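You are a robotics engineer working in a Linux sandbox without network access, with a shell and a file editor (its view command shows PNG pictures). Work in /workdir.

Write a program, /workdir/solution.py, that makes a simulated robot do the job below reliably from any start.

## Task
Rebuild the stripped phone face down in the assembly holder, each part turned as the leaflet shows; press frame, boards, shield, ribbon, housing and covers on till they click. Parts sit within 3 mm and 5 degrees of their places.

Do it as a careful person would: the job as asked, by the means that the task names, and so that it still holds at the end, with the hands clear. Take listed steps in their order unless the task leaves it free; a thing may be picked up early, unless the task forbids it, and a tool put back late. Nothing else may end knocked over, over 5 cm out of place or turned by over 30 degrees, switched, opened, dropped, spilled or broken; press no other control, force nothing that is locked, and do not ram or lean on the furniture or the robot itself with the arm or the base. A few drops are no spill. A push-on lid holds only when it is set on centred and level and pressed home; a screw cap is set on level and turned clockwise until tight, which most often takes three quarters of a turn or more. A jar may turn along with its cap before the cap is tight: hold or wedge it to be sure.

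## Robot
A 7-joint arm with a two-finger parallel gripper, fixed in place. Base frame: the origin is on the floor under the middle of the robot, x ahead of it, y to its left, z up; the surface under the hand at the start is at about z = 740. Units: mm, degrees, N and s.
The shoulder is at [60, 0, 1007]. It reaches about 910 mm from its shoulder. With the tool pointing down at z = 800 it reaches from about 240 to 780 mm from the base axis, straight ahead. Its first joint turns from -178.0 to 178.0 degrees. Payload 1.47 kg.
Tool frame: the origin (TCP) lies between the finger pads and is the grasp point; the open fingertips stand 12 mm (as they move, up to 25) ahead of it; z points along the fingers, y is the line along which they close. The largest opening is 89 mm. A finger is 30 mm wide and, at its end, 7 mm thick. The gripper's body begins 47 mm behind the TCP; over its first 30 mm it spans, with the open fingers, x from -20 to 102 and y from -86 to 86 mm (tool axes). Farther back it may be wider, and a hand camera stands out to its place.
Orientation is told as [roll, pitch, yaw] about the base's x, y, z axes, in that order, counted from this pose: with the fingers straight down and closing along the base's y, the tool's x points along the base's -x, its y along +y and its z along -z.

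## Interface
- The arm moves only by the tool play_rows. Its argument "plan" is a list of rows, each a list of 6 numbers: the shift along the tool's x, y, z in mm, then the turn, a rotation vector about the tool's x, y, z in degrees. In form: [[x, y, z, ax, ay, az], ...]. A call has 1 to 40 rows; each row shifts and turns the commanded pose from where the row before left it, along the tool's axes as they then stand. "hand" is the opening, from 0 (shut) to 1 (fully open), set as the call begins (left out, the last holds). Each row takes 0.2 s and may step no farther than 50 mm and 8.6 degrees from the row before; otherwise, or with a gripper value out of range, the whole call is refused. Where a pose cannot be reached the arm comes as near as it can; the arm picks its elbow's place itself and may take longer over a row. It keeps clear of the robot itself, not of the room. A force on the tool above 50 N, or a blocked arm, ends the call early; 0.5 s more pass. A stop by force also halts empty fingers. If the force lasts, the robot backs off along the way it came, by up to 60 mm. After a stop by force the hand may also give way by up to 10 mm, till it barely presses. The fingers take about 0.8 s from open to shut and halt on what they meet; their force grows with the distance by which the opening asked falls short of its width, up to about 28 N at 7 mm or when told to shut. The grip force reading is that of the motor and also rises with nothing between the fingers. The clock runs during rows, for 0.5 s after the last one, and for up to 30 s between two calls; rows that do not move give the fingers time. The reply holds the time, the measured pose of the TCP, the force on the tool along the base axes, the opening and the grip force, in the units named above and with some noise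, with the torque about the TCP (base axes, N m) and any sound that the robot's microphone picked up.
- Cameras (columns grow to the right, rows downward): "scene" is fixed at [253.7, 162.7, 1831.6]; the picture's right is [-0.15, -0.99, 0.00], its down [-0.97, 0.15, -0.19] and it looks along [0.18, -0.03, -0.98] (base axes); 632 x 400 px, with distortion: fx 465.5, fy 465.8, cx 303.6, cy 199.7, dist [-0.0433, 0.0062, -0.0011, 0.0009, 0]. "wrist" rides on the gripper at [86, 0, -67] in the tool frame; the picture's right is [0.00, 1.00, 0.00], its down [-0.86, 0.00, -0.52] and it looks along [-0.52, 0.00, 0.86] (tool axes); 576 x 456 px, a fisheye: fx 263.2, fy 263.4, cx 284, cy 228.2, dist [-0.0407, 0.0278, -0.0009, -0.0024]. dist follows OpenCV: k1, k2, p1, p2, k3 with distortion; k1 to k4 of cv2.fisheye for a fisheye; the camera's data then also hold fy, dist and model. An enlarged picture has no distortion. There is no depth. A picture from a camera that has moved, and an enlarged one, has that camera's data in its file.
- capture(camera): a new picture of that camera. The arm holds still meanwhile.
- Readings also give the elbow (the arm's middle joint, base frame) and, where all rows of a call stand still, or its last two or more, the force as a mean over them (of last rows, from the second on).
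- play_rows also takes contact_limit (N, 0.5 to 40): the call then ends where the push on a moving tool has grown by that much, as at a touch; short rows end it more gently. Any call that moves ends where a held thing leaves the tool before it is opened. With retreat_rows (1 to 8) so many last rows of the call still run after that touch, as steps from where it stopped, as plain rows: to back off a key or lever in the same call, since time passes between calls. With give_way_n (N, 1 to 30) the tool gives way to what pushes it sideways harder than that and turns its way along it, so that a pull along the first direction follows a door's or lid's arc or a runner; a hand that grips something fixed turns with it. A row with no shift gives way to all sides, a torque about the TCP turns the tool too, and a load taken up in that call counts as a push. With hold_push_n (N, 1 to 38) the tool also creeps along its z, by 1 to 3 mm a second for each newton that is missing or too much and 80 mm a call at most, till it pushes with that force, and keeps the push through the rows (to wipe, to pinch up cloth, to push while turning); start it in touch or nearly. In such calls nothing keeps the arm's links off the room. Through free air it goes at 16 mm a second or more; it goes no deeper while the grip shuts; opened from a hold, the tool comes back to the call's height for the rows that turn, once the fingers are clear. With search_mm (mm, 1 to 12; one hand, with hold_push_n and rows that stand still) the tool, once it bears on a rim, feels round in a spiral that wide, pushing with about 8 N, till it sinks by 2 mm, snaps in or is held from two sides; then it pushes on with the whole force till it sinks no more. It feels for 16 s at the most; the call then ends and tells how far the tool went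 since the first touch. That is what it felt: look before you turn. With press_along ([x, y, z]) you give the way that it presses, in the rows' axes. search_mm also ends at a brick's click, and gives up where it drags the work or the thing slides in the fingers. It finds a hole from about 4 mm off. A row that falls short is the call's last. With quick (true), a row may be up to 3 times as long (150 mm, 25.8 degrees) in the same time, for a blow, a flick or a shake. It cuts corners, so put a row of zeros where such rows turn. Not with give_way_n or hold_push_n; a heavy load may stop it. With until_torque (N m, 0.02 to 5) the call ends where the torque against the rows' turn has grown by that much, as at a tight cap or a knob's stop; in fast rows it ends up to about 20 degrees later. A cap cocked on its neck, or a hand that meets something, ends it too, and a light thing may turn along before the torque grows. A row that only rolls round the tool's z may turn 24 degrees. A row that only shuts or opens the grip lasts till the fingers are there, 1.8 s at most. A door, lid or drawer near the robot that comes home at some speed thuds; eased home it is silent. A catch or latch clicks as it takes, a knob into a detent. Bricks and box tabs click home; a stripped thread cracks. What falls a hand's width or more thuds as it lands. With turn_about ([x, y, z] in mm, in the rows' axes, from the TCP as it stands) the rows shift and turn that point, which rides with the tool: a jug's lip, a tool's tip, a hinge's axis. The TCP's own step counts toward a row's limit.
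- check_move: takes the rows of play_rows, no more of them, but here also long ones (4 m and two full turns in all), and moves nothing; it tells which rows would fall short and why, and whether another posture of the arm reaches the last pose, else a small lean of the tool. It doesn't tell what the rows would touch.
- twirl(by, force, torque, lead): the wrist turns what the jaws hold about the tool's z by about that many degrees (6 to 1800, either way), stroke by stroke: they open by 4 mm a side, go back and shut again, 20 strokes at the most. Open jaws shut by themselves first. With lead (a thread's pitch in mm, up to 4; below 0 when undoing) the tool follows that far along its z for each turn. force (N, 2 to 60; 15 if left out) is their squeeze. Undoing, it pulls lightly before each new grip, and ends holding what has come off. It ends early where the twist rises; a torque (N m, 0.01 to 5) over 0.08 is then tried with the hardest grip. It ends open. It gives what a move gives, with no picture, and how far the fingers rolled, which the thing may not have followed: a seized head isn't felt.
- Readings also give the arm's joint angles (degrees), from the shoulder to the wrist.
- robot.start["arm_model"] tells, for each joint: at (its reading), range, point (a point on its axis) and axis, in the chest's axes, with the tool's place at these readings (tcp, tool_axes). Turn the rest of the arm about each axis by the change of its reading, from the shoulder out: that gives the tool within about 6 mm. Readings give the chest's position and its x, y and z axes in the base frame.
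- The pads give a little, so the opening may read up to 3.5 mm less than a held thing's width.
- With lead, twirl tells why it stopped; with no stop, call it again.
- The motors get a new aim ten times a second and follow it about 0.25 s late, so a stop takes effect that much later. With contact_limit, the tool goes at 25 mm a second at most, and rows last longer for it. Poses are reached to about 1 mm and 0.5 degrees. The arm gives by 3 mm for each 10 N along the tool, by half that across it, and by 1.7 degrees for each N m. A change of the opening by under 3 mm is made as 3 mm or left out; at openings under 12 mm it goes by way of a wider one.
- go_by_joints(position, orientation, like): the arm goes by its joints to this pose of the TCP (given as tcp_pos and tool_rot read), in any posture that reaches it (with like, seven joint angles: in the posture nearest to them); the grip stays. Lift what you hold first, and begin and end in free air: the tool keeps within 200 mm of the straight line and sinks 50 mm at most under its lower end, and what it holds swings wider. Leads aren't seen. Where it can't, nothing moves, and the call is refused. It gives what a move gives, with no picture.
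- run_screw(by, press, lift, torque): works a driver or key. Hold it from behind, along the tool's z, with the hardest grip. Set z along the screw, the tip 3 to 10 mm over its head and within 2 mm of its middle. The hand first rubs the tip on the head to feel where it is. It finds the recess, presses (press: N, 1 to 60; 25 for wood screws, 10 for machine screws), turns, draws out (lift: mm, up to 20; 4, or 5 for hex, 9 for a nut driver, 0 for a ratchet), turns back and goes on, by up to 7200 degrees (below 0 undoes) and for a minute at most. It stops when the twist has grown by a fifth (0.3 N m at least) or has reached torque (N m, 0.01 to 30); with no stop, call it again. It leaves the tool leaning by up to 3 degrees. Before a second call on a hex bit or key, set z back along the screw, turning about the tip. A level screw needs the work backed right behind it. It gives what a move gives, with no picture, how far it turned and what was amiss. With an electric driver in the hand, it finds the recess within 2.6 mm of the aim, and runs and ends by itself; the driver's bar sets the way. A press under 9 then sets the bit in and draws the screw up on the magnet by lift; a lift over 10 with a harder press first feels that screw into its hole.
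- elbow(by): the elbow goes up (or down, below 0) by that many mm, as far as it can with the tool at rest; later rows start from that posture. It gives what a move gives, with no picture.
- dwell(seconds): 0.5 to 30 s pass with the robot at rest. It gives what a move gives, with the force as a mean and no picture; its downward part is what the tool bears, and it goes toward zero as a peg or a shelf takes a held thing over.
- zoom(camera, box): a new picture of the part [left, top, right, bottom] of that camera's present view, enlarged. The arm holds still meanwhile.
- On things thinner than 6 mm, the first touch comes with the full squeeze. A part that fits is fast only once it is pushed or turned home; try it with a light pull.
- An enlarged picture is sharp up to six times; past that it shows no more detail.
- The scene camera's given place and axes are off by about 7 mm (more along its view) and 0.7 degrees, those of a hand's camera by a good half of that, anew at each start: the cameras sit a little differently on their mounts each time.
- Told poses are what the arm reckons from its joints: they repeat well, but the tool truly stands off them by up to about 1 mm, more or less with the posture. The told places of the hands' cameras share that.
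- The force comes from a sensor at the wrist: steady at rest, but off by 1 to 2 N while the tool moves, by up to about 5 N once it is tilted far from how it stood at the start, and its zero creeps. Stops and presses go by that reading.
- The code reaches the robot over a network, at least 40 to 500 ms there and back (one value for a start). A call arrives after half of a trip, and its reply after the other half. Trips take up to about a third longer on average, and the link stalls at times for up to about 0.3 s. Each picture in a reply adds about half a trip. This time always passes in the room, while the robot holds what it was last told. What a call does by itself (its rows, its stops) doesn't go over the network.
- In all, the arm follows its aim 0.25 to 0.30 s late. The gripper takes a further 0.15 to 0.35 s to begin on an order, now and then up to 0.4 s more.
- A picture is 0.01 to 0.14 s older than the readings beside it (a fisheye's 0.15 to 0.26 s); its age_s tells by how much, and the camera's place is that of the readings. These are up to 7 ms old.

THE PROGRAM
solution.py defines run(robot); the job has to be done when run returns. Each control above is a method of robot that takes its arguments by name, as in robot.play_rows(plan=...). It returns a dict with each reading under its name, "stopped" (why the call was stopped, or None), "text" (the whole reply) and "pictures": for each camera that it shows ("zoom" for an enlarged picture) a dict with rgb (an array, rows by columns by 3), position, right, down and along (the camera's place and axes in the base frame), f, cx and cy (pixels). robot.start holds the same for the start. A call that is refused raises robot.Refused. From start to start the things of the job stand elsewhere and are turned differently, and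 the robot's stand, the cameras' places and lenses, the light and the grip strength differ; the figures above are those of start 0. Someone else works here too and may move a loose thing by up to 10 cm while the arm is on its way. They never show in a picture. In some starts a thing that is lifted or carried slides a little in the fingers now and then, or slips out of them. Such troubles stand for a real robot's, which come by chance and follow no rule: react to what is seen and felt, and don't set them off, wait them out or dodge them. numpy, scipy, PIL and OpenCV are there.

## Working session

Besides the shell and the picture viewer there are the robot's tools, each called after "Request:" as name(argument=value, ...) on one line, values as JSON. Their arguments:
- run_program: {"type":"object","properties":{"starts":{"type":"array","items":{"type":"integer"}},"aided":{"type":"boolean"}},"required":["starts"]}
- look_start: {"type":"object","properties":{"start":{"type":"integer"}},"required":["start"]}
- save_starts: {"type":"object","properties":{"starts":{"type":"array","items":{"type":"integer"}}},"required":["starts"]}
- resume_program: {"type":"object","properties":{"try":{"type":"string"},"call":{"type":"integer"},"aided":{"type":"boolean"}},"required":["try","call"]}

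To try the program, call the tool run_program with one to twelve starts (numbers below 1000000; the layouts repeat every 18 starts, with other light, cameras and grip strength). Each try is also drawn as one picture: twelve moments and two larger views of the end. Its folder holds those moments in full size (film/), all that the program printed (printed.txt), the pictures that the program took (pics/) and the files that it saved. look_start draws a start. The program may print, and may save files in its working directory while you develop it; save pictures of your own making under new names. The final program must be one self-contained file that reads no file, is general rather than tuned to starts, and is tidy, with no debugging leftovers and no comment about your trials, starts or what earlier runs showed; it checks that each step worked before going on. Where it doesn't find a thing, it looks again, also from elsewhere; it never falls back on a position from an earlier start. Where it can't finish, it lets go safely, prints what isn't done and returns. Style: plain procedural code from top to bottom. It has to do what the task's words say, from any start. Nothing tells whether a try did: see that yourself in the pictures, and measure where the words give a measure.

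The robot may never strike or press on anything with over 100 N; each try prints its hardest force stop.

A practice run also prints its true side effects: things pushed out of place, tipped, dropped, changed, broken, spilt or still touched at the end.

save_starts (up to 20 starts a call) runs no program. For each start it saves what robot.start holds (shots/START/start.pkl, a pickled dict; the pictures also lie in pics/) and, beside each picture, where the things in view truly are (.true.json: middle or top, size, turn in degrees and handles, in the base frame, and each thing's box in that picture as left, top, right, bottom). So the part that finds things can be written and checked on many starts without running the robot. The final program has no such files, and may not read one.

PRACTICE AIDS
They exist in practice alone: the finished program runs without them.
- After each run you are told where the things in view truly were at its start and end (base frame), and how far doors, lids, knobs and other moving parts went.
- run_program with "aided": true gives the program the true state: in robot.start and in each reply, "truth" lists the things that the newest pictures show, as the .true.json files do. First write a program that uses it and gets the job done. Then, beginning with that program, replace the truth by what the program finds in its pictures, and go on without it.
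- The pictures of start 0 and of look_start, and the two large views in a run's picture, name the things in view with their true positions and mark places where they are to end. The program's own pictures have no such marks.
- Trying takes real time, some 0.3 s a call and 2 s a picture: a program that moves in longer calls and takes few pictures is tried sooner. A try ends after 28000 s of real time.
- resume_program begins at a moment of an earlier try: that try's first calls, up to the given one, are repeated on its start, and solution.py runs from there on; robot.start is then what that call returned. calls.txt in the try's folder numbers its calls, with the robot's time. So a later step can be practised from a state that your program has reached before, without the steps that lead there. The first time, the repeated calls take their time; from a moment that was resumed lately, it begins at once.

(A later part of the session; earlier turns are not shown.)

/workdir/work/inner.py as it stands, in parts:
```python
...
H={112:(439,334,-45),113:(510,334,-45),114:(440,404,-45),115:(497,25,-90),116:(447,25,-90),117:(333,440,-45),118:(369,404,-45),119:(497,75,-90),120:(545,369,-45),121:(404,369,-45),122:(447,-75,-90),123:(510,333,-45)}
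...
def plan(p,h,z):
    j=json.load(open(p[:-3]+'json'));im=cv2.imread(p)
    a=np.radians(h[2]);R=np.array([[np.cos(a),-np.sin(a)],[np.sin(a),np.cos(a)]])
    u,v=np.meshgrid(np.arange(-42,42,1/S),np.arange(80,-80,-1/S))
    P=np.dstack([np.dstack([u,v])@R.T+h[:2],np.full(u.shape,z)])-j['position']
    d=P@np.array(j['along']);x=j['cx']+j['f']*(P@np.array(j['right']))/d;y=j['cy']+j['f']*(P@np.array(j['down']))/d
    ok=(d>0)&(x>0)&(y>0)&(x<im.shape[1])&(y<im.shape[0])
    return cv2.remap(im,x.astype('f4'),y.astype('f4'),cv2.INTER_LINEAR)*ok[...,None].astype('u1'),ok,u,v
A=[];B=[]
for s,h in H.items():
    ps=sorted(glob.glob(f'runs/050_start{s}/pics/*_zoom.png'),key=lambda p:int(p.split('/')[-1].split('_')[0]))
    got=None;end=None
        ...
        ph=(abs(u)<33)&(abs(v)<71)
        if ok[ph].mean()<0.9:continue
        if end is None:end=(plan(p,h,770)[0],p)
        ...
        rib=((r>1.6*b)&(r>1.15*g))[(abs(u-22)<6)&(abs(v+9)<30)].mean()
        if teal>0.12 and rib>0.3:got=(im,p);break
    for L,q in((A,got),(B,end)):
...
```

View /workdir/work/t.png

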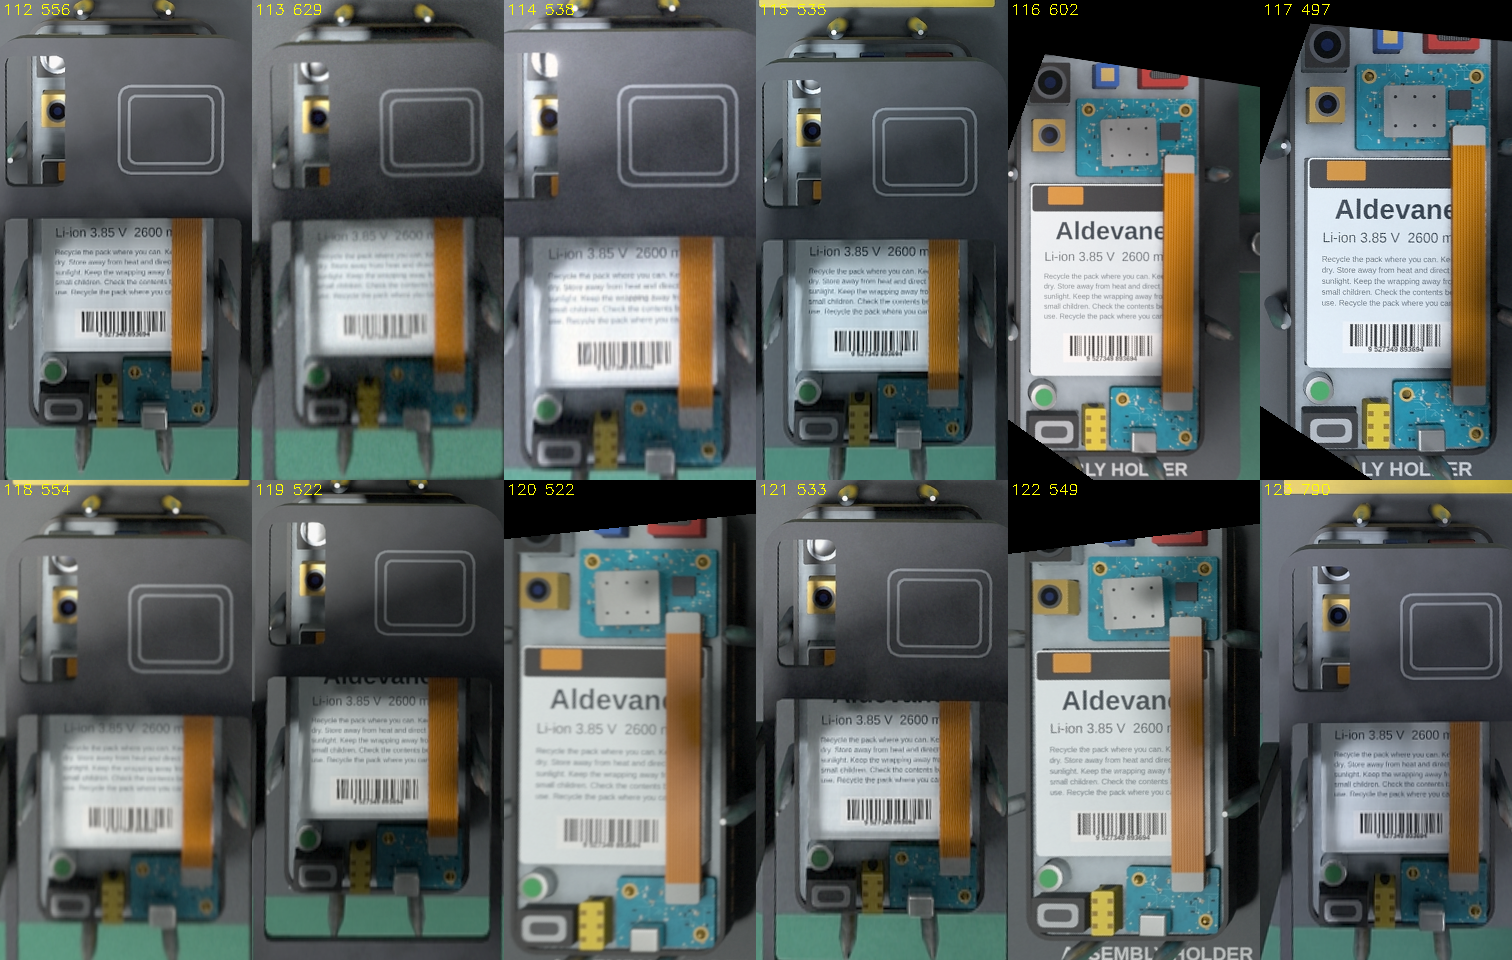

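View /workdir/work/t2.png

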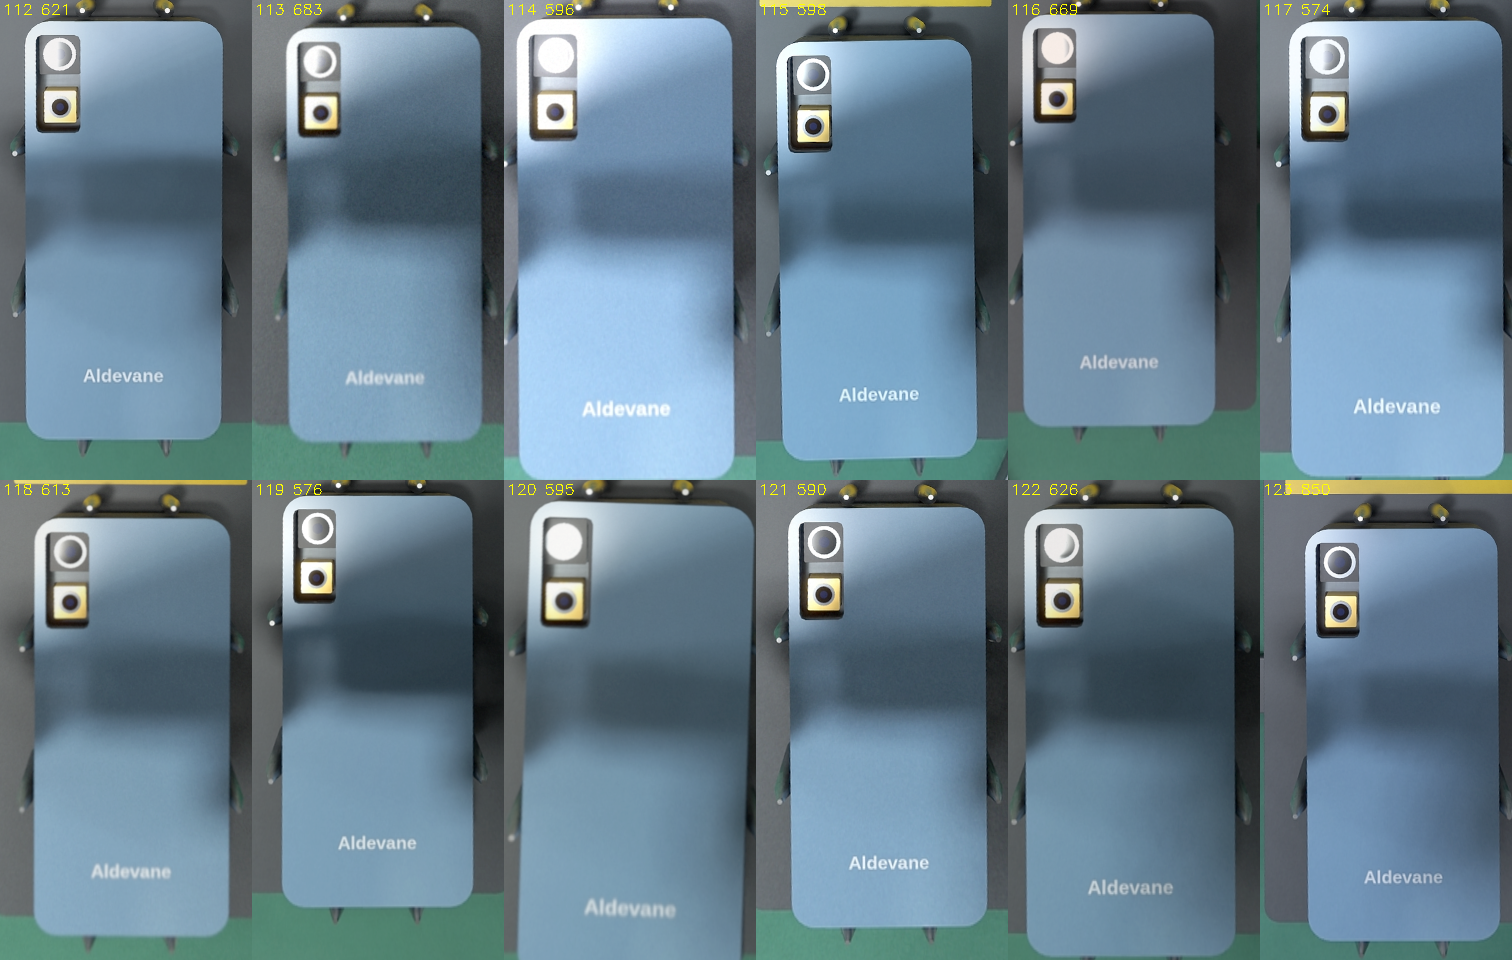

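```bash
cd /workdir; sed -i 's/if ok\[ph\].mean()<0.9:continue/if ok[ph].mean()<0.7:continue/; s/if teal>0.12 and rib>0.3:/top=((b>1.5*r)\&(g>1.3*r)\&(b>40))[(u>-10)\&(u<28)\&(v<52)\&(v>28)].mean()\n        if teal>0.1 and top>0.2 and rib>0.3:/' work/inner.py; python3 work/inner.py; sed -n 900,1330p solution.py
```

```text
        take_posture(job, bearing)


def travel(job, target, **options):
    """Goes to the target by way of a height that clears the holder's pins, and round the leaflet."""
    if job.grip is None:
        untangle(job)
    height = max(TABLE + 68, min(job.aim[2, 3], target[2, 3]))
    start, end = (at_height(frame, max(frame[2, 3], height)) for frame in (job.aim, target))
    stops = [start, end]
    middle = (np.array(polar(start)) + polar(end)) / 2
    for inward in (40, 80, 120, 160):
        if all(clear_of_leaflet(job, frame) for a, b in zip(stops, stops[1:]) for frame in path(a, b, 20, 8)[1:-1]):
            break
        stops = [start, from_polar(middle[0], np.clip(middle[1] - inward, 260, 690), middle[2], height), end]
    stops = stops[int(start[2, 3] == job.aim[2, 3]):] + [target] * int(end[2, 3] != target[2, 3])
    if not move(job, *stops, rest=4, **options):
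        return False
    drift = inverse(job.aim) @ job.hand
    job.aim = job.aim @ nudge(np.r_[0.6 * drift[:3, 3], 0.3 * turn_of(drift)])
    return True


def rise(job, by):
    return move(job, raised(job.aim, by), step=6, rest=0)


def settle(job, target, point, tolerance):
    """Brings a point that rides with the hand onto its place, to a tolerance in x, y, z and yaw.

    The arm halts up to half a millimetre off and skips smaller steps, so it goes out and back
    along each axis that is off, and comes down afresh, till the readings agree.
    """
    tilt = inverse(level(target)) @ target
    for attempt in range(24):
        error = np.r_[apply(target, point) - apply(job.hand, point), wrap(yaw_of(target) - yaw_of(job.hand))]
        off = np.abs(error) > np.array(tolerance) * (1 + attempt / 20)
        if not off.any():
            break
        x, y, z, yaw = np.r_[job.aim[:3, 3], yaw_of(job.aim)] + off * error * np.where(np.abs(error) > 0.8, 1, 0.25)
        swing = 2.2 + attempt * 0.37 % 0.9
        dx, dy, _, turn = off * swing * (-1) ** attempt
        stops = [pose(x + dx, y + dy, z + swing, yaw + turn / 2), pose(x, y, z + swing, yaw), pose(x, y, z, yaw)]
        if not move(job, *[stop @ tilt for stop in stops], rest=0):
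            return False
    return True


def set_opening(job, opening):
    return move(job, rest=5, opening=opening)


# ---------------------------------------------------------------- room for the fingers

def seat_of(job, stage):
    return job.phone @ stage.seat


def loose_parts(job, name):
    """The other parts that are still to be fitted, with their likeliest poses."""
    return [(other.part, job.guesses[other.part.name][0]) for other in STAGES
            if other.part.name != name and other not in job.placed and job.guesses.get(other.part.name)]


def obstacles(job, stage):
    """The things, with their poses, that the fingers have to miss when they handle a part."""
    fitted = [(other.part, seat_of(job, other)) for other in job.placed]
    return [(HOLDER, job.holder)] + fitted + job.pedestals + loose_parts(job, stage.part.name)


def map_ground(job, thing, frame):
    """Notes where the table is bare round a part that lies on it. Anywhere else a rest may stand."""
    plane = at_height(level(frame), TABLE + REST_HEIGHT / 2)
    job.ground = plane, np.zeros((2 * GROUND_REACH + 1,) * 2, bool)
    if frame[2, 3] - skew(thing, frame) - thing.size[2] < TABLE + REST_HEIGHT - 1.5:
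        bare, seen = np.any([table_map(job, [view], plane, GROUND_REACH, 1) for view in job.views], 0)
        bare = np.where(seen, bare, table_map(job, overviews(job), plane, GROUND_REACH, 1)[0])
        cells = np.moveaxis(np.indices(bare.shape)[::-1], 0, 2) - GROUND_REACH
        own = depth_inside(thing.outlines[0], cells) > -1.5 - 0.6 * thing.size[2]
        job.ground = plane, cv2.medianBlur((bare | own).astype(np.uint8), 5) > 0


def heights(job, things, points):
    """The height of the tallest thing at each point."""
    plane, bare = job.ground
    columns, rows, _ = np.clip(apply(inverse(plane), points) + GROUND_REACH + 0.5, 0, 2 * GROUND_REACH).astype(int).T
    tallest = TABLE + REST_HEIGHT * ~bare[rows, columns]
    for thing, frame in things:
        if np.linalg.norm(points[:, :2] - frame[:2, 3], axis=1).min() < np.linalg.norm(thing.size[:2]) / 2:
            local, height = apply(inverse(level(frame)), points), np.full(len(points), -np.inf)
            for outline in thing.outlines + thing.studs:
                height[depth_inside(outline, local) > 0] = outline.z if outline.colour else -np.inf
            tallest = np.maximum(tallest, frame[2, 3] + height)
    return tallest


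def footprint(tips, width, opening, length=32):
    """Points under the fingertips, as they move between width and opening."""
    across = np.arange(width / 2 - 0.2, opening / 2 + 8, 0.7)
    return apply(tips, corners(np.r_[-across, across], np.linspace(-length / 2, length / 2, 27), [0]))


def room_under(job, things, tips, width, opening):
    """How far the fingertips can sink from a pose before they, or the knuckles beside them, meet something."""
    knuckles = footprint(tips @ pose(z=KNUCKLE_HEIGHT), width + 14, opening + 20, 26)
    points = np.vstack([footprint(tips, width, opening), knuckles])
    return (points[:, 2] - heights(job, things, points)).min()


def release_opening(width):
    return max(width + 3.5, 12.2)


def stances(length):
    """Ways to stand the fingers along a part: their shift and lean, and what speaks against each.

    Leaning a little, their corner bites on a thin part. Leaning more, the hand reaches farther.
    """
    limit, edge = max(14, length // 2 - 18), length // 2 - 3
    return ([(shift, 0, 0.06 * abs(shift) + 0.6 * max(0, abs(shift) - limit + 6))
             for shift in np.arange(-limit, limit + 1)]
            + [(12.5 + spot, 12, 12 + 0.15 * abs(spot)) for spot in np.arange(-edge, edge + 1, 2)]
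            + [(13, lean, lean) for lean in (20, 35, 45)])


def grips(job, stage, seen):
    """The ways to take a part that was seen at this pose, the best first.

    Each has the fingertips' pose in the part's frame and the width between them, and tells whether
    the part can be set onto its seat in that grip. The squeeze rights a small part that is tilted.
    """
    thing, things, seat = stage.part, obstacles(job, stage), seat_of(job, stage)
    frame = level(seen) if is_small(thing) else seen
    options = []
    for turn in (0, 180, 90, 270):
        width, length = thing.size[:2][::1 if turn % 180 == 0 else -1]
        slope = abs((inverse(frame) @ seen @ pose(yaw=turn))[2, 1])
        for shift, lean, cost in stances(length) if width < 75 else ():
            tips = pose(yaw=turn) @ pose(0, shift - 15, pitch=lean) @ pose(0, 15)
            depth = min(stage.depth, room_under(job, things, frame @ tips, width, width + 7) - 0.3)
            tips = raised(tips, -depth)
            hand = tips @ pose(z=lead(width))
            if (depth < (min(2.2, thing.size[2] - 1.5) if lean else 2.2) or len(low_points(frame @ hand))
                    or not reachable(job, frame @ hand, width + 7)):
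                continue
            lift = 0.5 - room_under(job, things, seat @ tips, width, release_opening(width))
            direct = lean < 15 and slope < 0.1 and lift < 8.5 and reachable(job, seat @ hand)
            failures = sum(8 + 22 * (apart(failed.frame @ failed.tips, frame @ tips) < 8)
                           for failed in job.failed_grips if failed.lean == lean)
            cost += ((max(lift, 0) if direct else 20) + 2 * (stage.depth - depth) + (0, 1, 2, 1)[turn // 90]
                     + 40 * slope + failures)
            options.append(SimpleNamespace(frame=frame, tips=tips, width=width, depth=depth, lean=lean, lift=lift,
                                           direct=direct, cost=cost))
    return sorted(options, key=lambda option: option.cost)


# ---------------------------------------------------------------- looking at a part

def look_at(job, thing, frame, margin):
    half = thing.size[:2] / 2 + margin
    return look(job, apply(frame, corners((-half[0], half[0]), (-half[1], half[1]), [0])))


def view_from(job, thing, frame, margin, height, twists):
    """A picture of a thing from over it, at the first twist of the hand that will do, or None."""
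    bearing, radius, _ = polar(frame)
    foot = from_polar(bearing, max(radius, 245), 0, max(frame[2, 3], TABLE + 16))
    foot = foot @ pose(pitch=np.clip((radius - 690) / 4, 0, 35))
    for higher in (0, 40, 80):
        for twist in twists:
            hand = foot @ pose(z=height + higher, yaw=twist)
            if reachable(job, hand) and travel(job, hand, opening=FULL_OPENING):
                return look_at(job, thing, frame, margin)
    return None


def upright(job, thing, frame):
    """Of the poses in which a part looks the same, the one that is turned most like the phone."""
    turn = yaw_of(frame) - yaw_of(job.phone)
    return frame @ pose(yaw=wrap(turn, thing.period) - turn)


def shows_marks(job, views, thing, frame):
    """Whether the marks on a part's top show, as they don't where it lies upside down."""
    marks = thing.outlines[1:]
    return not marks or refine(job, views, marks, frame, (0.3, 0.3, 0.3, 0.2, 0.2, 0.5), 0.4)[1] > 0.42


def spot_widely(job, view, thing, guess, reach, swing):
    """The best match (score, pose) near a guess, or a clearly better one at another turn or height."""
    best = spot(job, view, thing, guess, reach, swing)
    for dz, turn in ((0, 180), (9, swing), (-9, swing), (18, swing), (27, swing)):
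        if best[0] < 0.45 and TABLE - 4 < guess[2, 3] + dz - thing.size[2] < TABLE + 37:
            match = spot(job, view, thing, raised(guess, dz), reach, turn)
            best = match if match[0] > best[0] + 0.08 else best
    return best


def sight(job, thing, guess, reach, swing):
    """Measures a part near a guess from two sides, with a third where glare spoils one.

    Returns its pose, or None where it isn't there.
    """
    guess = upright(job, thing, guess)
    twist = np.clip(polar(guess)[2], -80, 80)
    side = -1 if twist > 0 else 1
    stands, views, frames, best = [(65, (70, -70, 110)), (50, (0, -30, -60)), (55, (-45, 35))], [], [], 0.0
    while len(views) < 2:
        if len(views) + len(stands) < 2:
            return None
        height, turns = stands.pop(0)
        view = view_from(job, thing, guess, max(reach, 19), height, twist + side * np.array(turns))
        if view is None:
            continue
        score, frame = (spot if views else spot_widely)(job, view, thing, level(guess), reach, swing)
        if score > 0.1:
            views.append(view)
            frames.append(frame)
            guess, reach, swing, best = frame.copy(), min(reach, 14), min(swing, 10), max(best, score)
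    guess[:3, 3] = crossing(job, views, frames)
    frames = [spot(job, view, thing, guess, 1.8, 3)[1] for view in views]
    guess = frames[1]
    guess[:3, 3] = crossing(job, views, frames)
    frame, share = measure(job, views, thing, guess)
    best = max(best, spot(job, views[1], thing, frame, 1.8, 3)[0])
    within_other = any(covers(other, place, frame[:3, 3]) and frame[2, 3] - thing.size[2] < place[2, 3] - 2.5
                       for other, place in loose_parts(job, thing.name) if area(other) > 2 * area(thing))
    least_score, least_share = (0.33, 0.64) if is_small(thing) else (0.2, np.clip(1 - best, 0.5, 0.68))
    if best < least_score or share < least_share or within_other or not shows_marks(job, views, thing, frame):
        return None
    job.views = views
    map_ground(job, thing, frame)
    return upright(job, thing, frame)


def see_held(job, stage, held, spread):
    """Measures how a part sits in the hand, which may differ from held by spread (mm along y and z).

    Returns its pose in the hand's frame, or None.
    """
    thing = stage.part
    view = look_at(job, thing, job.hand @ held, 7)
    eye = (inverse(view.hand) @ camera_pose(job, view))[:3, 3]
    ray = (inverse(view.hand) @ spot(job, view, thing, view.hand @ held, 5, 2)[1])[:3, 3] - eye
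    fixed, found = 1 + np.argmin(spread), held.copy()
    found[:3, 3] = eye + ray * (held[fixed, 3] - eye[fixed]) / ray[fixed]
    if abs(found[0, 3] - held[0, 3]) > 2:
        found[0, 3] = held[0, 3]
    along = np.abs(held[:3, :3].T @ np.r_[1, spread])
    fits = [refine(job, [view], thing.outlines, view.hand @ start, (*along, 1.5, 1.5, 0.3)) for start in (held, found)]
    frame, share = max(fits, key=lambda fit: fit[1])
    return inverse(view.hand) @ frame if share > 0.5 else None


def find_phone(job, stage, views, place):
    """Where the phone lies in these pictures, by the thing on which a part (now at place) is aligned."""
    stack = [(HOLDER, pose(z=-PAD_HEIGHT))] + [(other.part, other.seat) for other in job.placed]
    first = [thing.name for thing, _ in stack].index(stage.on.name)
    views = [altered(view, free=view.free.copy()) for view in views]
    for thing, frame in [(thing, job.phone @ seat) for thing, seat in stack[first + 1:]] + [(stage.part, place)]:
        half = thing.size[:2] / 2 + 0.9
        for view in views:
            blot(job, view, frame, (-half[0], half[0]), (-half[1], half[1]), (-thing.size[2], 0.3))
    guess, spread = job.phone @ stack[first][1], (1, 1, 0.02, 0.02, 0.02, 0.3)
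    fits = [refine(job, views, stage.on.outlines, guess @ pose(*start), spread)
            for start in corners((0, -1.2, 1.2), (0, -1.2, 1.2), [0])]
    frame, share = max(fits, key=lambda fit: fit[1] - 0.02 * apart(fit[0], guess))
    return frame @ inverse(stack[first][1]) if share > 0.4 else job.phone


def inspect(job, stage, frame):
    """Measures a part near its seat anew, also with each of the last pictures lined up with the phone."""
    job.phone = find_phone(job, stage, job.views, frame)
    lined_up = [altered(view, told=job.phone @ inverse(find_phone(job, stage, [view], frame)) @ view.told)
                for view in job.views]
    plain, closer = (measure(job, views, stage.part, frame) for views in (job.views, lined_up))
    return upright(job, stage.part, (closer if closer[1] > plain[1] - 0.03 else plain)[0])


# ---------------------------------------------------------------- handling a part

def reach_down(job, hand, grip):
    """Lowers the open fingers round a part, for a thin one till they touch down. Returns whether they got there."""
    tips = (hand @ pose(z=-lead(grip.width)))[2, 3]
    if not travel(job, raised(hand, max(8 + grip.depth, TABLE + 34 - tips)), opening=grip.width + 7):
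        return False
    if grip.depth < 3:
        move(job, raised(hand, 6), step=6, rest=2, contact_limit=3.0)
        touch(job, raised(hand, -3), 3.0)
        return job.hand[2, 3] < hand[2, 3] + grip.depth + 2
    stop = touch(job, hand, 2.0, 3.0)
    short = 0.0 if stop is None else max(0.0, stop + 0.5 - hand[2, 3])
    if grip.depth - short < 2.0:
        return grip.lean > 0 and grip.depth - short > 0
    return settle(job, raised(hand, short), (0, 0, -lead(grip.width)), (0.7, 0.9, 0.25, 9))


def pick(job, stage, grip):
    """Takes a part by its sides. Returns its pose in the hand's frame, or None."""
    frame = grip.frame
    hand = frame @ grip.tips @ pose(-job.midline, 0, lead(grip.width))
    if reach_down(job, hand, grip):
        set_opening(job, max(grip.width - 12, 0))
        held = inverse(at_height(hand, job.hand[2, 3])) @ frame if is_holding(job, grip) else None
        if held is not None and grip.direct:
            held = see_held(job, stage, held, (3, 0.05))
        if held is not None:
            job.grip = grip
            on_pedestal = abs(frame[2, 3] - stage.part.size[2] - TABLE - PEDESTAL_HEIGHT) < 1.5
            if is_small(stage.part) and on_pedestal and not lies_on_something(job, stage, frame):
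                job.pedestals.append((stage.part, at_height(frame, TABLE + PEDESTAL_HEIGHT)))
            return held
        set_opening(job, grip.width + 7)
    job.failed_grips.append(grip)
    rise(job, 15)
    return None


def is_holding(job, grip):
    return grip.width - 4.5 < job.opening < grip.width + 2.5


def let_go(job):
    set_opening(job, release_opening(job.grip.width))
    job.grip = None
    rise(job, 18)


def carry(job, stage, held, target):
    """Takes the held part to a pose of the hand. Where it slips out, notes where to look for it."""
    if move(job, raised(job.aim, 8), step=4, rest=0) and travel(job, target, step=35):
        return True
    job.guesses[stage.part.name] = [at_height(level(job.hand @ held), TABLE + 12)]
    move(job, rest=5)
    if is_holding(job, job.grip):
        raise Trouble(f"the arm was stopped while it carried the {stage.part.name}")
    job.grip = None
    return False


def hand_at_seat(job, stage, held):
    lean = pose(pitch=job.grip.lean)
    return level(seat_of(job, stage)) @ inverse(level(lean @ held)) @ lean


def place(job, stage, held):
    """Sets the held part onto its seat and lets go."""
    between_pins = stage.on is HOLDER
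    if not carry(job, stage, held, raised(hand_at_seat(job, stage, held) @ pose(0, 0 if between_pins else -14), 24)):
        return
    seen = see_held(job, stage, held, (0.05, 3))
    if seen is not None:
        held, job.midline = seen, seen[0, 3]
    view = look_at(job, stage.part, seat_of(job, stage), 30 if between_pins else 22)
    job.phone = find_phone(job, stage, [view], view.hand @ held)
    seat = level(seat_of(job, stage))
    deeper = held[2, 3] + lead(job.grip.width) - inverse(job.grip.tips)[2, 3]
    lift = max(job.grip.lift + deeper, 2.4 if stage.pocketed else 1.5 if stage.press else 0.4)
    over = raised(hand_at_seat(job, stage, held), lift)
    entry = max(3, 15 - lift) if between_pins else 3
    slack = 0.3 if between_pins else 0.15
    tolerance = slack, slack, 0.3, 12 / stage.part.size[1]
    if (move(job, raised(over, entry + 8), raised(over, entry), rest=0)
            and settle(job, raised(over, entry), held[:3, 3], tolerance)
            and touch(job, raised(job.aim, -entry), 2.0, 2.0) is None and stage.pocketed):
        settle(job, over, held[:3, 3], tolerance)
    let_go(job)
    job.guesses[stage.part.name] = [seat]


def free_spot(job, thing, hand):
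    """A pose for a part on the bare table near the holder that the hand, placed like this to it, can reach."""
    half, scale = 560, 0.25
    plane = at_height(level(job.holder), TABLE)
    bare, _ = table_map(job, overviews(job), plane, half, scale)
    room = cv2.distanceTransform(np.pad(bare, 1).astype(np.uint8), cv2.DIST_L2, 5)[1:-1, 1:-1] / scale
    radius = np.linalg.norm(thing.size[:2]) / 2
    rows, columns = np.nonzero(room > radius + 9)
    x, y = columns / scale - half, rows / scale - half
    low = low_points(pose(z=TABLE + thing.size[2]) @ hand)

    def body_is_clear(place):
        points = apply(place, low)
        cells = np.clip((apply(inverse(plane), points)[:, 1::-1] + half) * scale, 0, len(room) - 1).astype(int)
        return not any(table_margin(job, point) > 10 for point in points[room[tuple(cells.T)] < 4])

    for index in np.argsort(np.hypot(x, y) - 20 * np.minimum(room[rows, columns] - radius, 35)):
        place = plane @ pose(x[index], y[index], thing.size[2])
        if (280 < polar(place)[1] < 660 and all(apart(place, other) > 45 for _, other in loose_parts(job, thing.name))
                and all(reachable(job, place @ pose(z=20, yaw=turn)) for turn in (-70, 0, 70))):
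            for turn in (0, 90, -90, 180):
                if reachable(job, place @ pose(yaw=turn) @ hand) and body_is_clear(place @ pose(yaw=turn)):
                    return place @ pose(yaw=turn)
    raise Trouble("there is no room on the table")


def set_aside(job, stage, held, lean=0.0):
    """Puts the held part down on the table. Let go with a lean, it tips onto its back."""
    hand = inverse(held) @ pose(0, -15, -lead(job.grip.width), pitch=lean) @ pose(0, 15, lead(job.grip.width))
    target = free_spot(job, stage.part, hand)
    if carry(job, stage, held, raised(target @ inverse(held), 30)):
        move(job, raised(target @ hand, 30), raised(target @ hand, 8), step=10)
        touch(job, raised(target @ hand, -8))
        let_go(job)
        job.guesses[stage.part.name] = [target]


def shut_hand(job, tips):
    """A pose of the hand, either way round, that has its shut fingertips at this pose, or None."""
    hands = [tips @ pose(yaw=turn) @ pose(-job.midline, 0, lead(0)) for turn in (0, 180)]
    return next((hand for hand in hands if reachable(job, hand, 0)), None)


def lower_onto(job, tips):
    """Sets the shut fingertips onto what lies at this pose. Returns whether they met it."""
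    hand = shut_hand(job, tips)
    if hand is None or not travel(job, raised(hand, max(8, TABLE + 34 - tips[2, 3])), opening=0):
        return False
    return touch(job, raised(hand, -10)) is not None


def lift_off(job):
    """Leaves a push upward, and takes up the commanded pose where the push has left it."""
    move(job, raised(job.aim, 30), step=6, rest=4)
    job.aim = job.hand.copy()


def drag(job, tips, start, end):
    """Drags a part from one pose to another, under the shut fingertips."""
    if lower_onto(job, tips):
        move(job, at_height(level(end), start[2, 3]) @ inverse(level(start)) @ job.aim,
```

View /workdir/work/t.png

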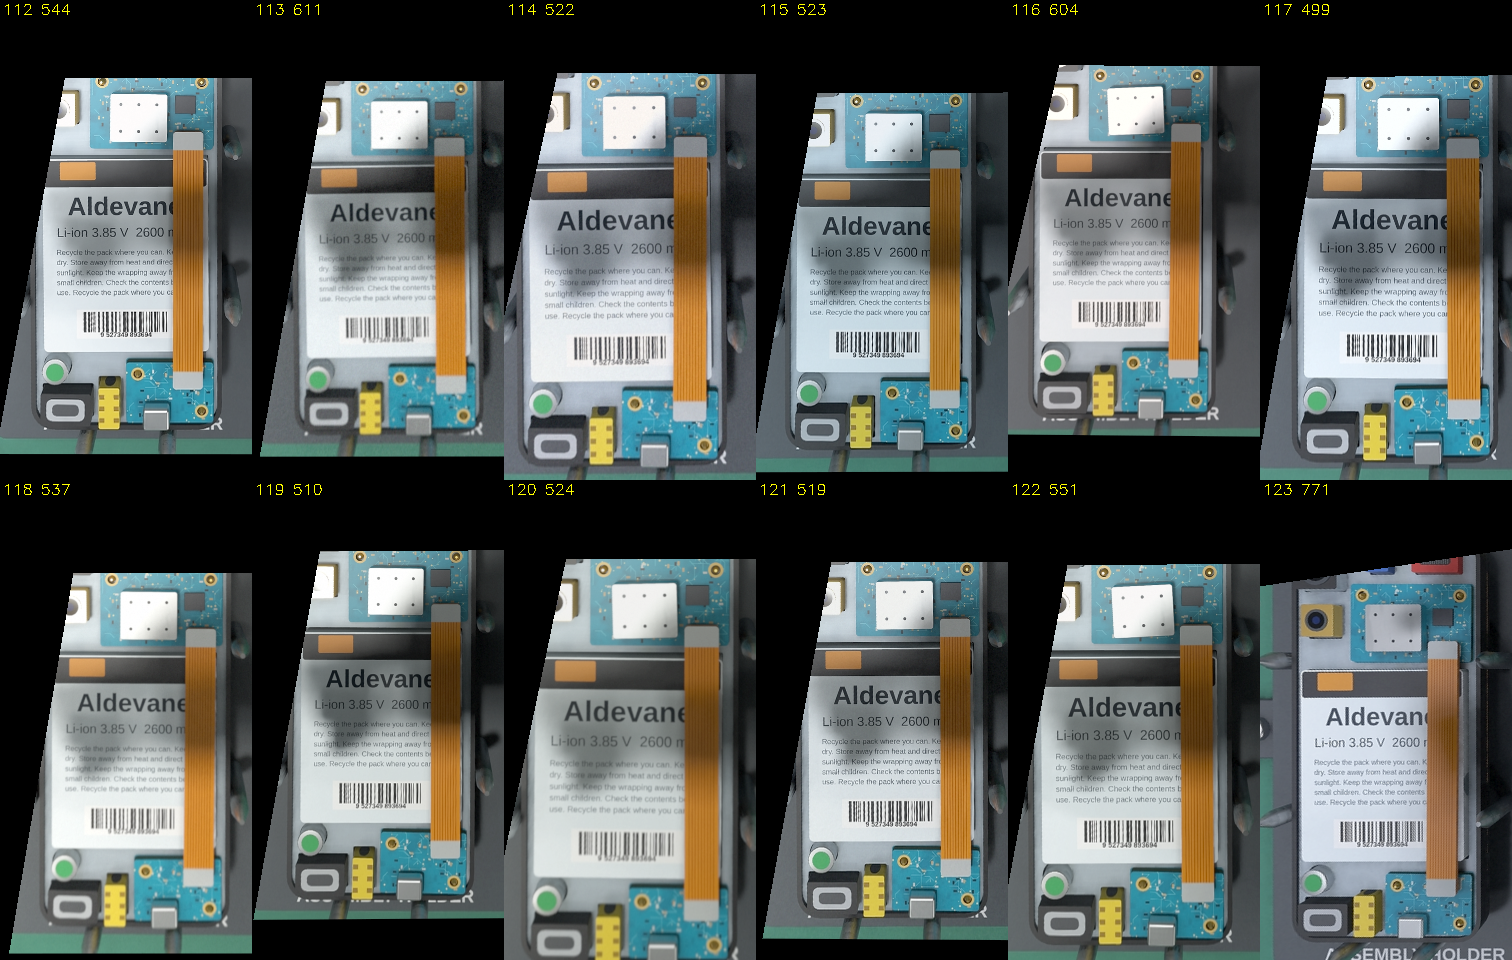

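```bash
cd /workdir; sed -n 1330,1690p solution.py
```

```text
        move(job, at_height(level(end), start[2, 3]) @ inverse(level(start)) @ job.aim,
             step=1.0, turn=2.0, rest=0, hold_push_n=3.0)
    lift_off(job)


def prod(job, stage, frame, by, deepest=3.0):
    """Pushes a tilted part at its high edge toward its low side, with the corner of the leaning fingers.

    That corner goes no deeper under the middle of the part's top than told. Returns whether there was room.
    """
    thing, things, options = stage.part, obstacles(job, stage), []
    uphill = pose(*frame[:3, 3], np.degrees(np.arctan2(frame[0, 2], -frame[1, 2])))
    rim = apply(inverse(uphill) @ frame, edge_model([altered(thing.outlines[0], wall=0)], 0.5)[:, :3])
    flank = round(min(rim[:, 0].max(), 20))
    for aside, lean in product(range(-flank - 2, flank + 3), (20, 8)):
        _, edge, crest = rim[np.abs(rim[:, 0] - aside) < 7.5].max(0)
        ys = np.linspace(edge + 4 + 0.4 * crest, edge + 0.5 - max(by, 1), 4)
        stops = [uphill @ pose(aside, y, 0, pitch=lean) @ pose(0, 15) for y in ys]
        depth = min(deepest, *(room_under(job, things, tips, 0, 0) - 0.3 for tips in stops))
        hand = shut_hand(job, raised(stops[0], -depth))
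        if depth + crest > 1.5 and hand is not None:
            options.append((0.1 * abs(aside) - 0.02 * lean - depth, hand, stops[-1] @ inverse(stops[0]) @ hand))
    if not options:
        return False
    _, start, end = min(options, key=lambda option: option[0])
    if travel(job, raised(start, 18), opening=0):
        touch(job, start, 2.0, 3.0)
        touch(job, at_height(end, job.aim[2, 3]), 3.0, 1.0)
    lift_off(job)
    job.guesses[thing.name] = [pose(*-by / 2 * uphill[:2, 1]) @ frame]
    return True


def drag_clear(job, stage, frame):
    """Drags a part out of a tight place or down from what it leans on, if it can to where the fingers can take it."""
    thing, things, options = stage.part, obstacles(job, stage), []
    foot = frame[2, 3] - skew(thing, frame) - thing.size[2]
    body = apply(frame, corners(*[np.linspace(-half, half, 7) for half in thing.size[:2] / 2], [0]))
    for distance, heading in product((8, 12, 16, 22, 35, 55, 90), range(0, 360, 15)):
        way = pose(*frame[:3, 3], yaw_of(job.holder) + heading)
        fall = frame[:3, 2] @ way[:3, :3] / frame[2, 2]
        way = raised(way, min(skew(thing, frame), -(corners((-7, 7), (-2, 28), [0]) @ fall).min()))
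        top, shift = way[2, 3], pose(*way[:2, 1] * distance)
        fingers = heights(job, things, apply(way, corners(np.arange(-7.5, 8), np.arange(-2, distance + 29), [0])))
        knuckles = corners(np.arange(-18, 19), np.arange(26), [0])
        hindered = knuckles[heights(job, things, apply(way, knuckles)) > top + KNUCKLE_HEIGHT, 1].max(initial=0)
        ground = heights(job, things, np.vstack([body + way[:3, 1] * far for far in np.arange(distance, 2, -3)]))
        tried = sum(np.allclose(other[:2, :2], way[:2, :2], atol=0.5) for other in job.drags if apart(other, way) < 5)
        cost = (hindered + 0.3 * abs(distance - 16) + 40 * max(0, fingers.max() - top + 1) + 20 * tried
                + 150 * np.mean(ground > foot + 2.5) - 40 * fall[1])
        if shut_hand(job, way @ pose(0, 13)) is not None:
            options.append((cost, way, at_height(shift @ level(frame), ground[:len(body)].max() + thing.size[2])))
    if not options:
        raise Trouble(f"the {thing.name} lies out of reach")
    options.sort(key=lambda option: option[0])
    roomy = (option for option in options[:40] if option[0] < options[0][0] + 40
             and any(grip.depth > min(4, thing.size[2] - 1) for grip in grips(job, stage, option[2])))
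    _, way, target = next(roomy, options[0])
    job.drags.append(way)
    drag(job, way @ pose(0, 13), frame, target)
    job.guesses[thing.name] = [target]


def make_room(job, stage, frame):
    """Moves a part that the fingers can't take where it lies.

    They would slide on a wide one that leans steeply. It is pushed instead, from just over the ribs of the rests.
    """
    thing = stage.part
    steep = not is_small(thing) and frame[2, 2] < np.cos(np.radians(7))
    table = np.clip(frame[2, 3] - skew(thing, frame) - thing.size[2], TABLE - 1, TABLE + 1)
    if steep and len(job.drags) < 2 and prod(job, stage, frame, 28, frame[2, 3] - table - PEDESTAL_HEIGHT - 0.2):
        job.drags.append(level(frame))
    else:
        drag_clear(job, stage, frame)


def clips_due(job, stage):
    return sum(bool(other.press) for other in job.placed + [stage])


def press(job, stage, frame):
    """Pushes a part home with the shut fingers, harder by steps till it snaps.

    The arm gives outward under a load, so the push is aimed a little toward the shoulder.
    """
    for x, y in stage.press:
        if job.clips < clips_due(job, stage) and lower_onto(job, level(frame) @ pose(x, y)):
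            bearing = np.radians(polar(job.hand)[0])
            way = (job.aim @ HAND_TO_TOOL)[:3, :3].T @ [-0.32 * np.cos(bearing), -0.32 * np.sin(bearing), -0.95]
            for force in (14, 17, 21, 27, 38):
                move(job, rest=9, hold_push_n=force, press_along=way.tolist())
                if "snap" in (job.reply.get("heard") or ""):
                    break
            lift_off(job)


# ---------------------------------------------------------------- parts that are astray

def way_up(job, thing, frame, turn):
    """Of a block's two poses, the one in which the part's top faces along y, or None."""
    ways, scores = (level(frame), level(frame) @ pose(yaw=180)), []
    for way in ways:
        face = way @ pose(0, thing.size[2] / 2, -thing.size[1 - turn // 90] / 2, pitch=-90) @ pose(yaw=turn)
        view = view_from(job, thing, face, 6, 25, polar(way)[2] + np.array([0, 35, -35]))
        scores.append(spot(job, view, thing, face, 1.8, 3)[0] if view else 0.0)
        if scores[-1] > 0.4:
            return way
    return ways[np.argmax(scores)] if max(scores) > max(0.25, 2 * min(scores)) else None


def blocks_of(thing):
    """The plain blocks as which a part shows on its sides (with the turn of its top) and upside down."""
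    (width, length, height), body = thing.size, thing.outlines[0]
    sides = [((width, height, length), 0), ((length, height, width), 90)][:1 if width == length else 2]
    back = part(thing.name, body.colour, (max(width, length), min(width, length), height), body.radius, 180, [])
    return [(part(thing.name, body.colour, size, 0.3, 180, []), turn)
            for size, turn in sides if size[2] < 3 * height] + [(back, None)]


def is_loose(job, stage, block, frame):
    """Whether a block stands on what is known to be there, rather than being a piece of it."""
    ground = heights(job, obstacles(job, stage), apply(frame, corners((-1, 1), (-1, 1), [0]))).min()
    return frame[2, 3] - block.size[2] > ground - 2.6


def turn_up(job, stage, near):
    """Looks for a small part that lies on its side or upside down, and takes a step toward righting it.

    near is a picture of the place where it was last seen, or None. Returns whether it was found.
    """
    thing, found = stage.part, []
    for block, turn in blocks_of(thing):
        z = TABLE + 4 + block.size[2]
        matches = candidates(job, block, z, 2)
        if near is not None:
            close = search(job, [near], block, at_height(near.plane, z), 125, 180, search_scale(block), 3)
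            matches += [(1.5 * score, guess) for score, guess in close if over_table(job, guess)]
        found += [(score, guess, block, turn) for score, guess in matches if score > 0.3]
    for score, guess, block, turn in sorted(found, key=lambda match: -match[0])[:8]:
        frame = sight(job, block, guess, 22, 25)
        if frame is None or not is_loose(job, stage, block, frame):
            continue
        if turn is None:
            job.guesses[thing.name] = [frame @ pose(yaw=90 * (thing.size[0] < thing.size[1]))]
            if shows_marks(job, job.views, thing, job.guesses[thing.name][0]):
                return True
        else:
            frame = way_up(job, thing, frame, turn)
        if frame is not None:
            job.guesses[thing.name] = [frame]
            tip_over(job, altered(stage, part=block, depth=FIRM_DEPTH), frame, turn is None)
            return True
    return False


def tip_over(job, stage, frame, either_way):
    """Takes a block at the fingers' far corner and lets it go leaning, or else moves it into the open."""
    options = grips(job, stage, frame)
    if not options:
        return make_room(job, stage, frame)
    corner = [grip for grip in options if grip.lean == 0 and grip.depth > min(5, stage.part.size[2] - 1)
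              and grip.tips[1, 1] * grip.tips[1, 3] > 12.5 and (either_way or grip.tips[1, 1] > 0)]
    grip = corner[0] if corner else options[0]
    grip.direct = False
    held = pick(job, stage, grip)
    if held is not None:
        topples = np.degrees(np.arctan2(*stage.part.size[1:]))
        set_aside(job, stage, held, np.clip(topples + 10, 55, 74) if corner else 0.0)


def look_near(job, thing, last):
    """Looks for a part round the place where it was last seen. Returns the picture, or None."""
    plane = at_height(level(last), TABLE + 5 + thing.size[2])
    view = view_from(job, thing, plane, 125, 190, (0, 70, -70, 110, -110))
    if view is not None:
        view.plane = plane
        hide_leaflet(job, [view])
        list_guesses(job, thing, search(job, [view], thing, plane, 125, 180, search_scale(thing), 3))
    return view


def check_guesses(job, thing):
    """The pose of a part at the first of its likely places that bears a close look, or None."""
    for guess in job.guesses[thing.name]:
        frame = sight(job, thing, guess, 22, 25)
        if frame is not None:
            job.guesses[thing.name] = [frame]
            return frame
    return None


def locate(job, stage):
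    """Finds a part, right way up, where it was last seen or near there, or else looks over the table anew."""
    thing, offsets, at_hand = stage.part, [8, 24, 16, 0], False
    for _ in range(12):
        last, near = job.guesses[thing.name][:1], None
        frame = check_guesses(job, thing)
        if frame is None and last:
            near = look_near(job, thing, last[0])
            frame = check_guesses(job, thing)
        if frame is None and not at_hand:
            if not offsets:
                break
            look_round(job, [thing], offsets.pop(0))
            frame = check_guesses(job, thing)
        if frame is not None:
            return frame
        job.guesses[thing.name] = []
        at_hand = is_small(thing) and turn_up(job, stage, near)
    raise Trouble(f"the {thing.name} wasn't found")


def lies_on_something(job, stage, frame):
    things = [(HOLDER, job.holder)] + loose_parts(job, stage.part.name)
    return any(covers(thing, place, frame[:3, 3], 3) for thing, place in things if area(thing) > area(stage.part))


def shift(job, stage, frame, to_seat):
    """Takes a part to its seat, or else to a spot on the table where it is easier to grip."""
    options = grips(job, stage, frame)
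    if not options:
        return make_room(job, stage, frame)
    held = pick(job, stage, options[0])
    if held is not None and to_seat and options[0].direct:
        place(job, stage, held)
    elif held is not None:
        set_aside(job, stage, held)


def clear_strays(job):
    """Takes small parts that lie on the holder or on other parts out of the way."""
    for stage in STAGES:
        name = stage.part.name
        if is_small(stage.part) and (job.scores[name] < 0.3 or lies_on_something(job, stage, job.guesses[name][0])):
            for _ in range(6):
                frame = locate(job, stage)
                if not lies_on_something(job, stage, frame):
                    break
                shift(job, stage, frame, False)
            else:
                raise Trouble(f"the {name} couldn't be taken out of the way")


# ---------------------------------------------------------------- fitting a par


def coax(job, stage, frame):
    """Slides a part that has just missed its seat onto it; one that is tilted, by its high edge toward its low side."""
    thing, seat, things = stage.part, seat_of(job, stage), obstacles(job, stage)
    way, anchor = seat[:2, 3] - (frame @ pose(z=-thing.size[2]))[:2, 3], level(frame)
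    if is_tilted(thing, frame):
        downhill = frame[:2, 2] / np.linalg.norm(frame[:2, 2])
        way, anchor = way + 1.5 * downhill, pose(*-5 * downhill) @ anchor
    way *= 1 + 0.6 / max(np.linalg.norm(way), 0.3)

    def cost(tips):
        low = at_height(tips, seat[2, 3] + 0.5)
        room = min(room_under(job, things, place, 0, 0) for place in (low, pose(*way) @ low))
        overlap = (thing.size[:2].min() / 2 + np.array([7, 15]) - np.abs((inverse(tips) @ frame)[:2, 3])).min()
        return max(0.5 - room, 0) + 0.05 * apart(tips, anchor) + 50 * (overlap < 3 or shut_hand(job, tips) is None)

    tips = min((anchor @ pose(yaw=turn) @ pose(x, y)
                for turn in (0, 90) for x in range(-6, 7, 2) for y in range(-14, 15, 2)), key=cost)
    drag(job, tips, frame, pose(*(frame[:2, 3] + way), 0, yaw_of(seat)))


def install(job, stage):
    """Brings a part onto its seat and presses it home, with a look after each step.

    Returns how many steps that took, other than presses.
    """
    name, presses, nudges = stage.part.name, 0, 0
    job.failed_grips, job.drags = [], []
    for steps in range(16):
        frame = locate(job, stage)
        if apart(frame, seat_of(job, stage)) < 6:
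            frame = inspect(job, stage, frame)
        off = inverse(seat_of(job, stage)) @ frame
        distance, turn, proud = np.hypot(*off[:2, 3]), abs(yaw_of(off)), off[2, 3]
        flat = skew(stage.part, off) < 1.6 if stage.press else not is_tilted(stage.part, off)
        in_line = distance < (2.2 if stage.pocketed and proud < 0.7 else 1.2) and turn < 4 and flat
        loose = stage.press and job.clips < clips_due(job, stage) and presses < 3
        if in_line and not loose and proud < (2.0 if stage.press else 1.2):
            break
        if in_line and loose and proud < 3:
            press(job, stage, frame)
            presses += 1
        elif distance < 5 and turn < 20 and not (nudges > 2 and grips(job, stage, frame)):
            on_rim = is_small(stage.part) and is_tilted(stage.part, off) and nudges % 2 == 0
            foot, downhill = (off @ pose(z=-stage.part.size[2]))[:2, 3], off[:2, 2]
            if not (on_rim and prod(job, stage, frame, -foot @ downhill / np.linalg.norm(downhill))):
                coax(job, stage, frame)
            nudges += 1
        else:
            shift(job, stage, frame, True)
            nudges = 0
    else:
        raise Trouble(f"the {name} couldn't be seated")
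    if job.clips < clips_due(job, stage):
        print(f"The {name} lies flush, but no click was heard.")
    if stage.part is FRAME:
        job.phone = frame @ inverse(stage.seat)
    job.clips = clips_due(job, stage)
    job.placed.append(stage)
    return steps - presses


def go_over_pockets(job):
    """Sees to it that the small parts, which nothing holds down yet, all still lie in their pockets."""
    for _ in range(3):
        steps = 0
        for stage in [other for other in job.placed if other.pocketed]:
            job.placed.remove(stage)
            steps += install(job, stage)
        if not steps:
            break


# ---------------------------------------------------------------- the job

def begin(robot):
    """What is known as the job begins."""
    job = SimpleNamespace(robot=robot, fisheye=robot.start["pictures"]["wrist"], mount=np.eye(4), bias=np.zeros(3),
                          midline=0.0, sectors={}, leaflet=None, guesses={}, scores={}, pedestals=[],
                          failed_grips=[], drags=[], grip=None, placed=[], clips=0)
    note(job, robot.start)
    job.aim = job.hand.copy()
    job.nominal = inverse(job.hand) @ camera_of(job.fisheye)
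    return job


def withdraw(job):
    """Sets down whatever is still held, and takes the open hand up and clear."""
    if job.grip is not None:
        touch(job, at_height(job.aim, TABLE), 2.0, 4.0)
        let_go(job)
    move(job, raised(job.aim, max(0, TABLE + 220 - job.aim[2, 3])), step=25)
    set_opening(job, FULL_OPENING)


def run(robot):
    job = begin(robot)
    try:
        survey(job)
        clear_strays(job)
        for stage in STAGES:
            if install(job, stage) > 1 and stage.on is FRAME:
                go_over_pockets(job)
    except Exception as trouble:
        missing = ", ".join(stage.part.name for stage in STAGES if stage not in job.placed)
        print(f"Stopped, as {trouble}. Not fitted: {missing}.")
    else:
        print("The phone is rebuilt.")
    withdraw(job)
```

```bash
cd /workdir; cat > work/toprow.py <<'E'
import sys,glob,json,cv2,numpy as np
exec(open('work/inner.py').read().split('A=[];B=[]')[0].replace('S=3.0','S=4.5').replace('np.arange(80,-80,-1/S)','np.arange(82,18,-1/S)'))
A=[]
for s,h in H.items():
    ps=sorted(glob.glob(f'runs/050_start{s}/pics/*_zoom.png'),key=lambda p:int(p.split('/')[-1].split('_')[0]))
    got=None
    for p in ps[::-1]:
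        im,ok,u,v=plan(p,h,766)
        ph=(abs(u)<31)&(v<68)&(v>30)
        if ok[ph].mean()<0.86:continue
        b,g,r=im.astype(float).transpose(2,0,1)
        top=((b>1.5*r)&(g>1.3*r)&(b>40))[(u>-10)&(u<28)&(v<52)&(v>28)].mean()
        red=((r>1.7*b)&(r>1.7*g))[(u>5)&(u<30)&(v<70)&(v>54)].mean()
        if top>0.2 and red>0.08:got=(im,p);break
    im=(255*(got[0]/255.)**.75).astype('u1') if got else np.zeros_like(im)
    cv2.putText(im,f"{s} {got[1].split('/')[-1][:3] if got else ''}",(2,14),0,.5,(0,255,255),1);A.append(im)
cv2.imwrite('work/t.png',np.vstack([np.hstack(A[i:i+4]) for i in (0,4,8)]))
E
python3 work/toprow.py
```

```text
(no output)
```

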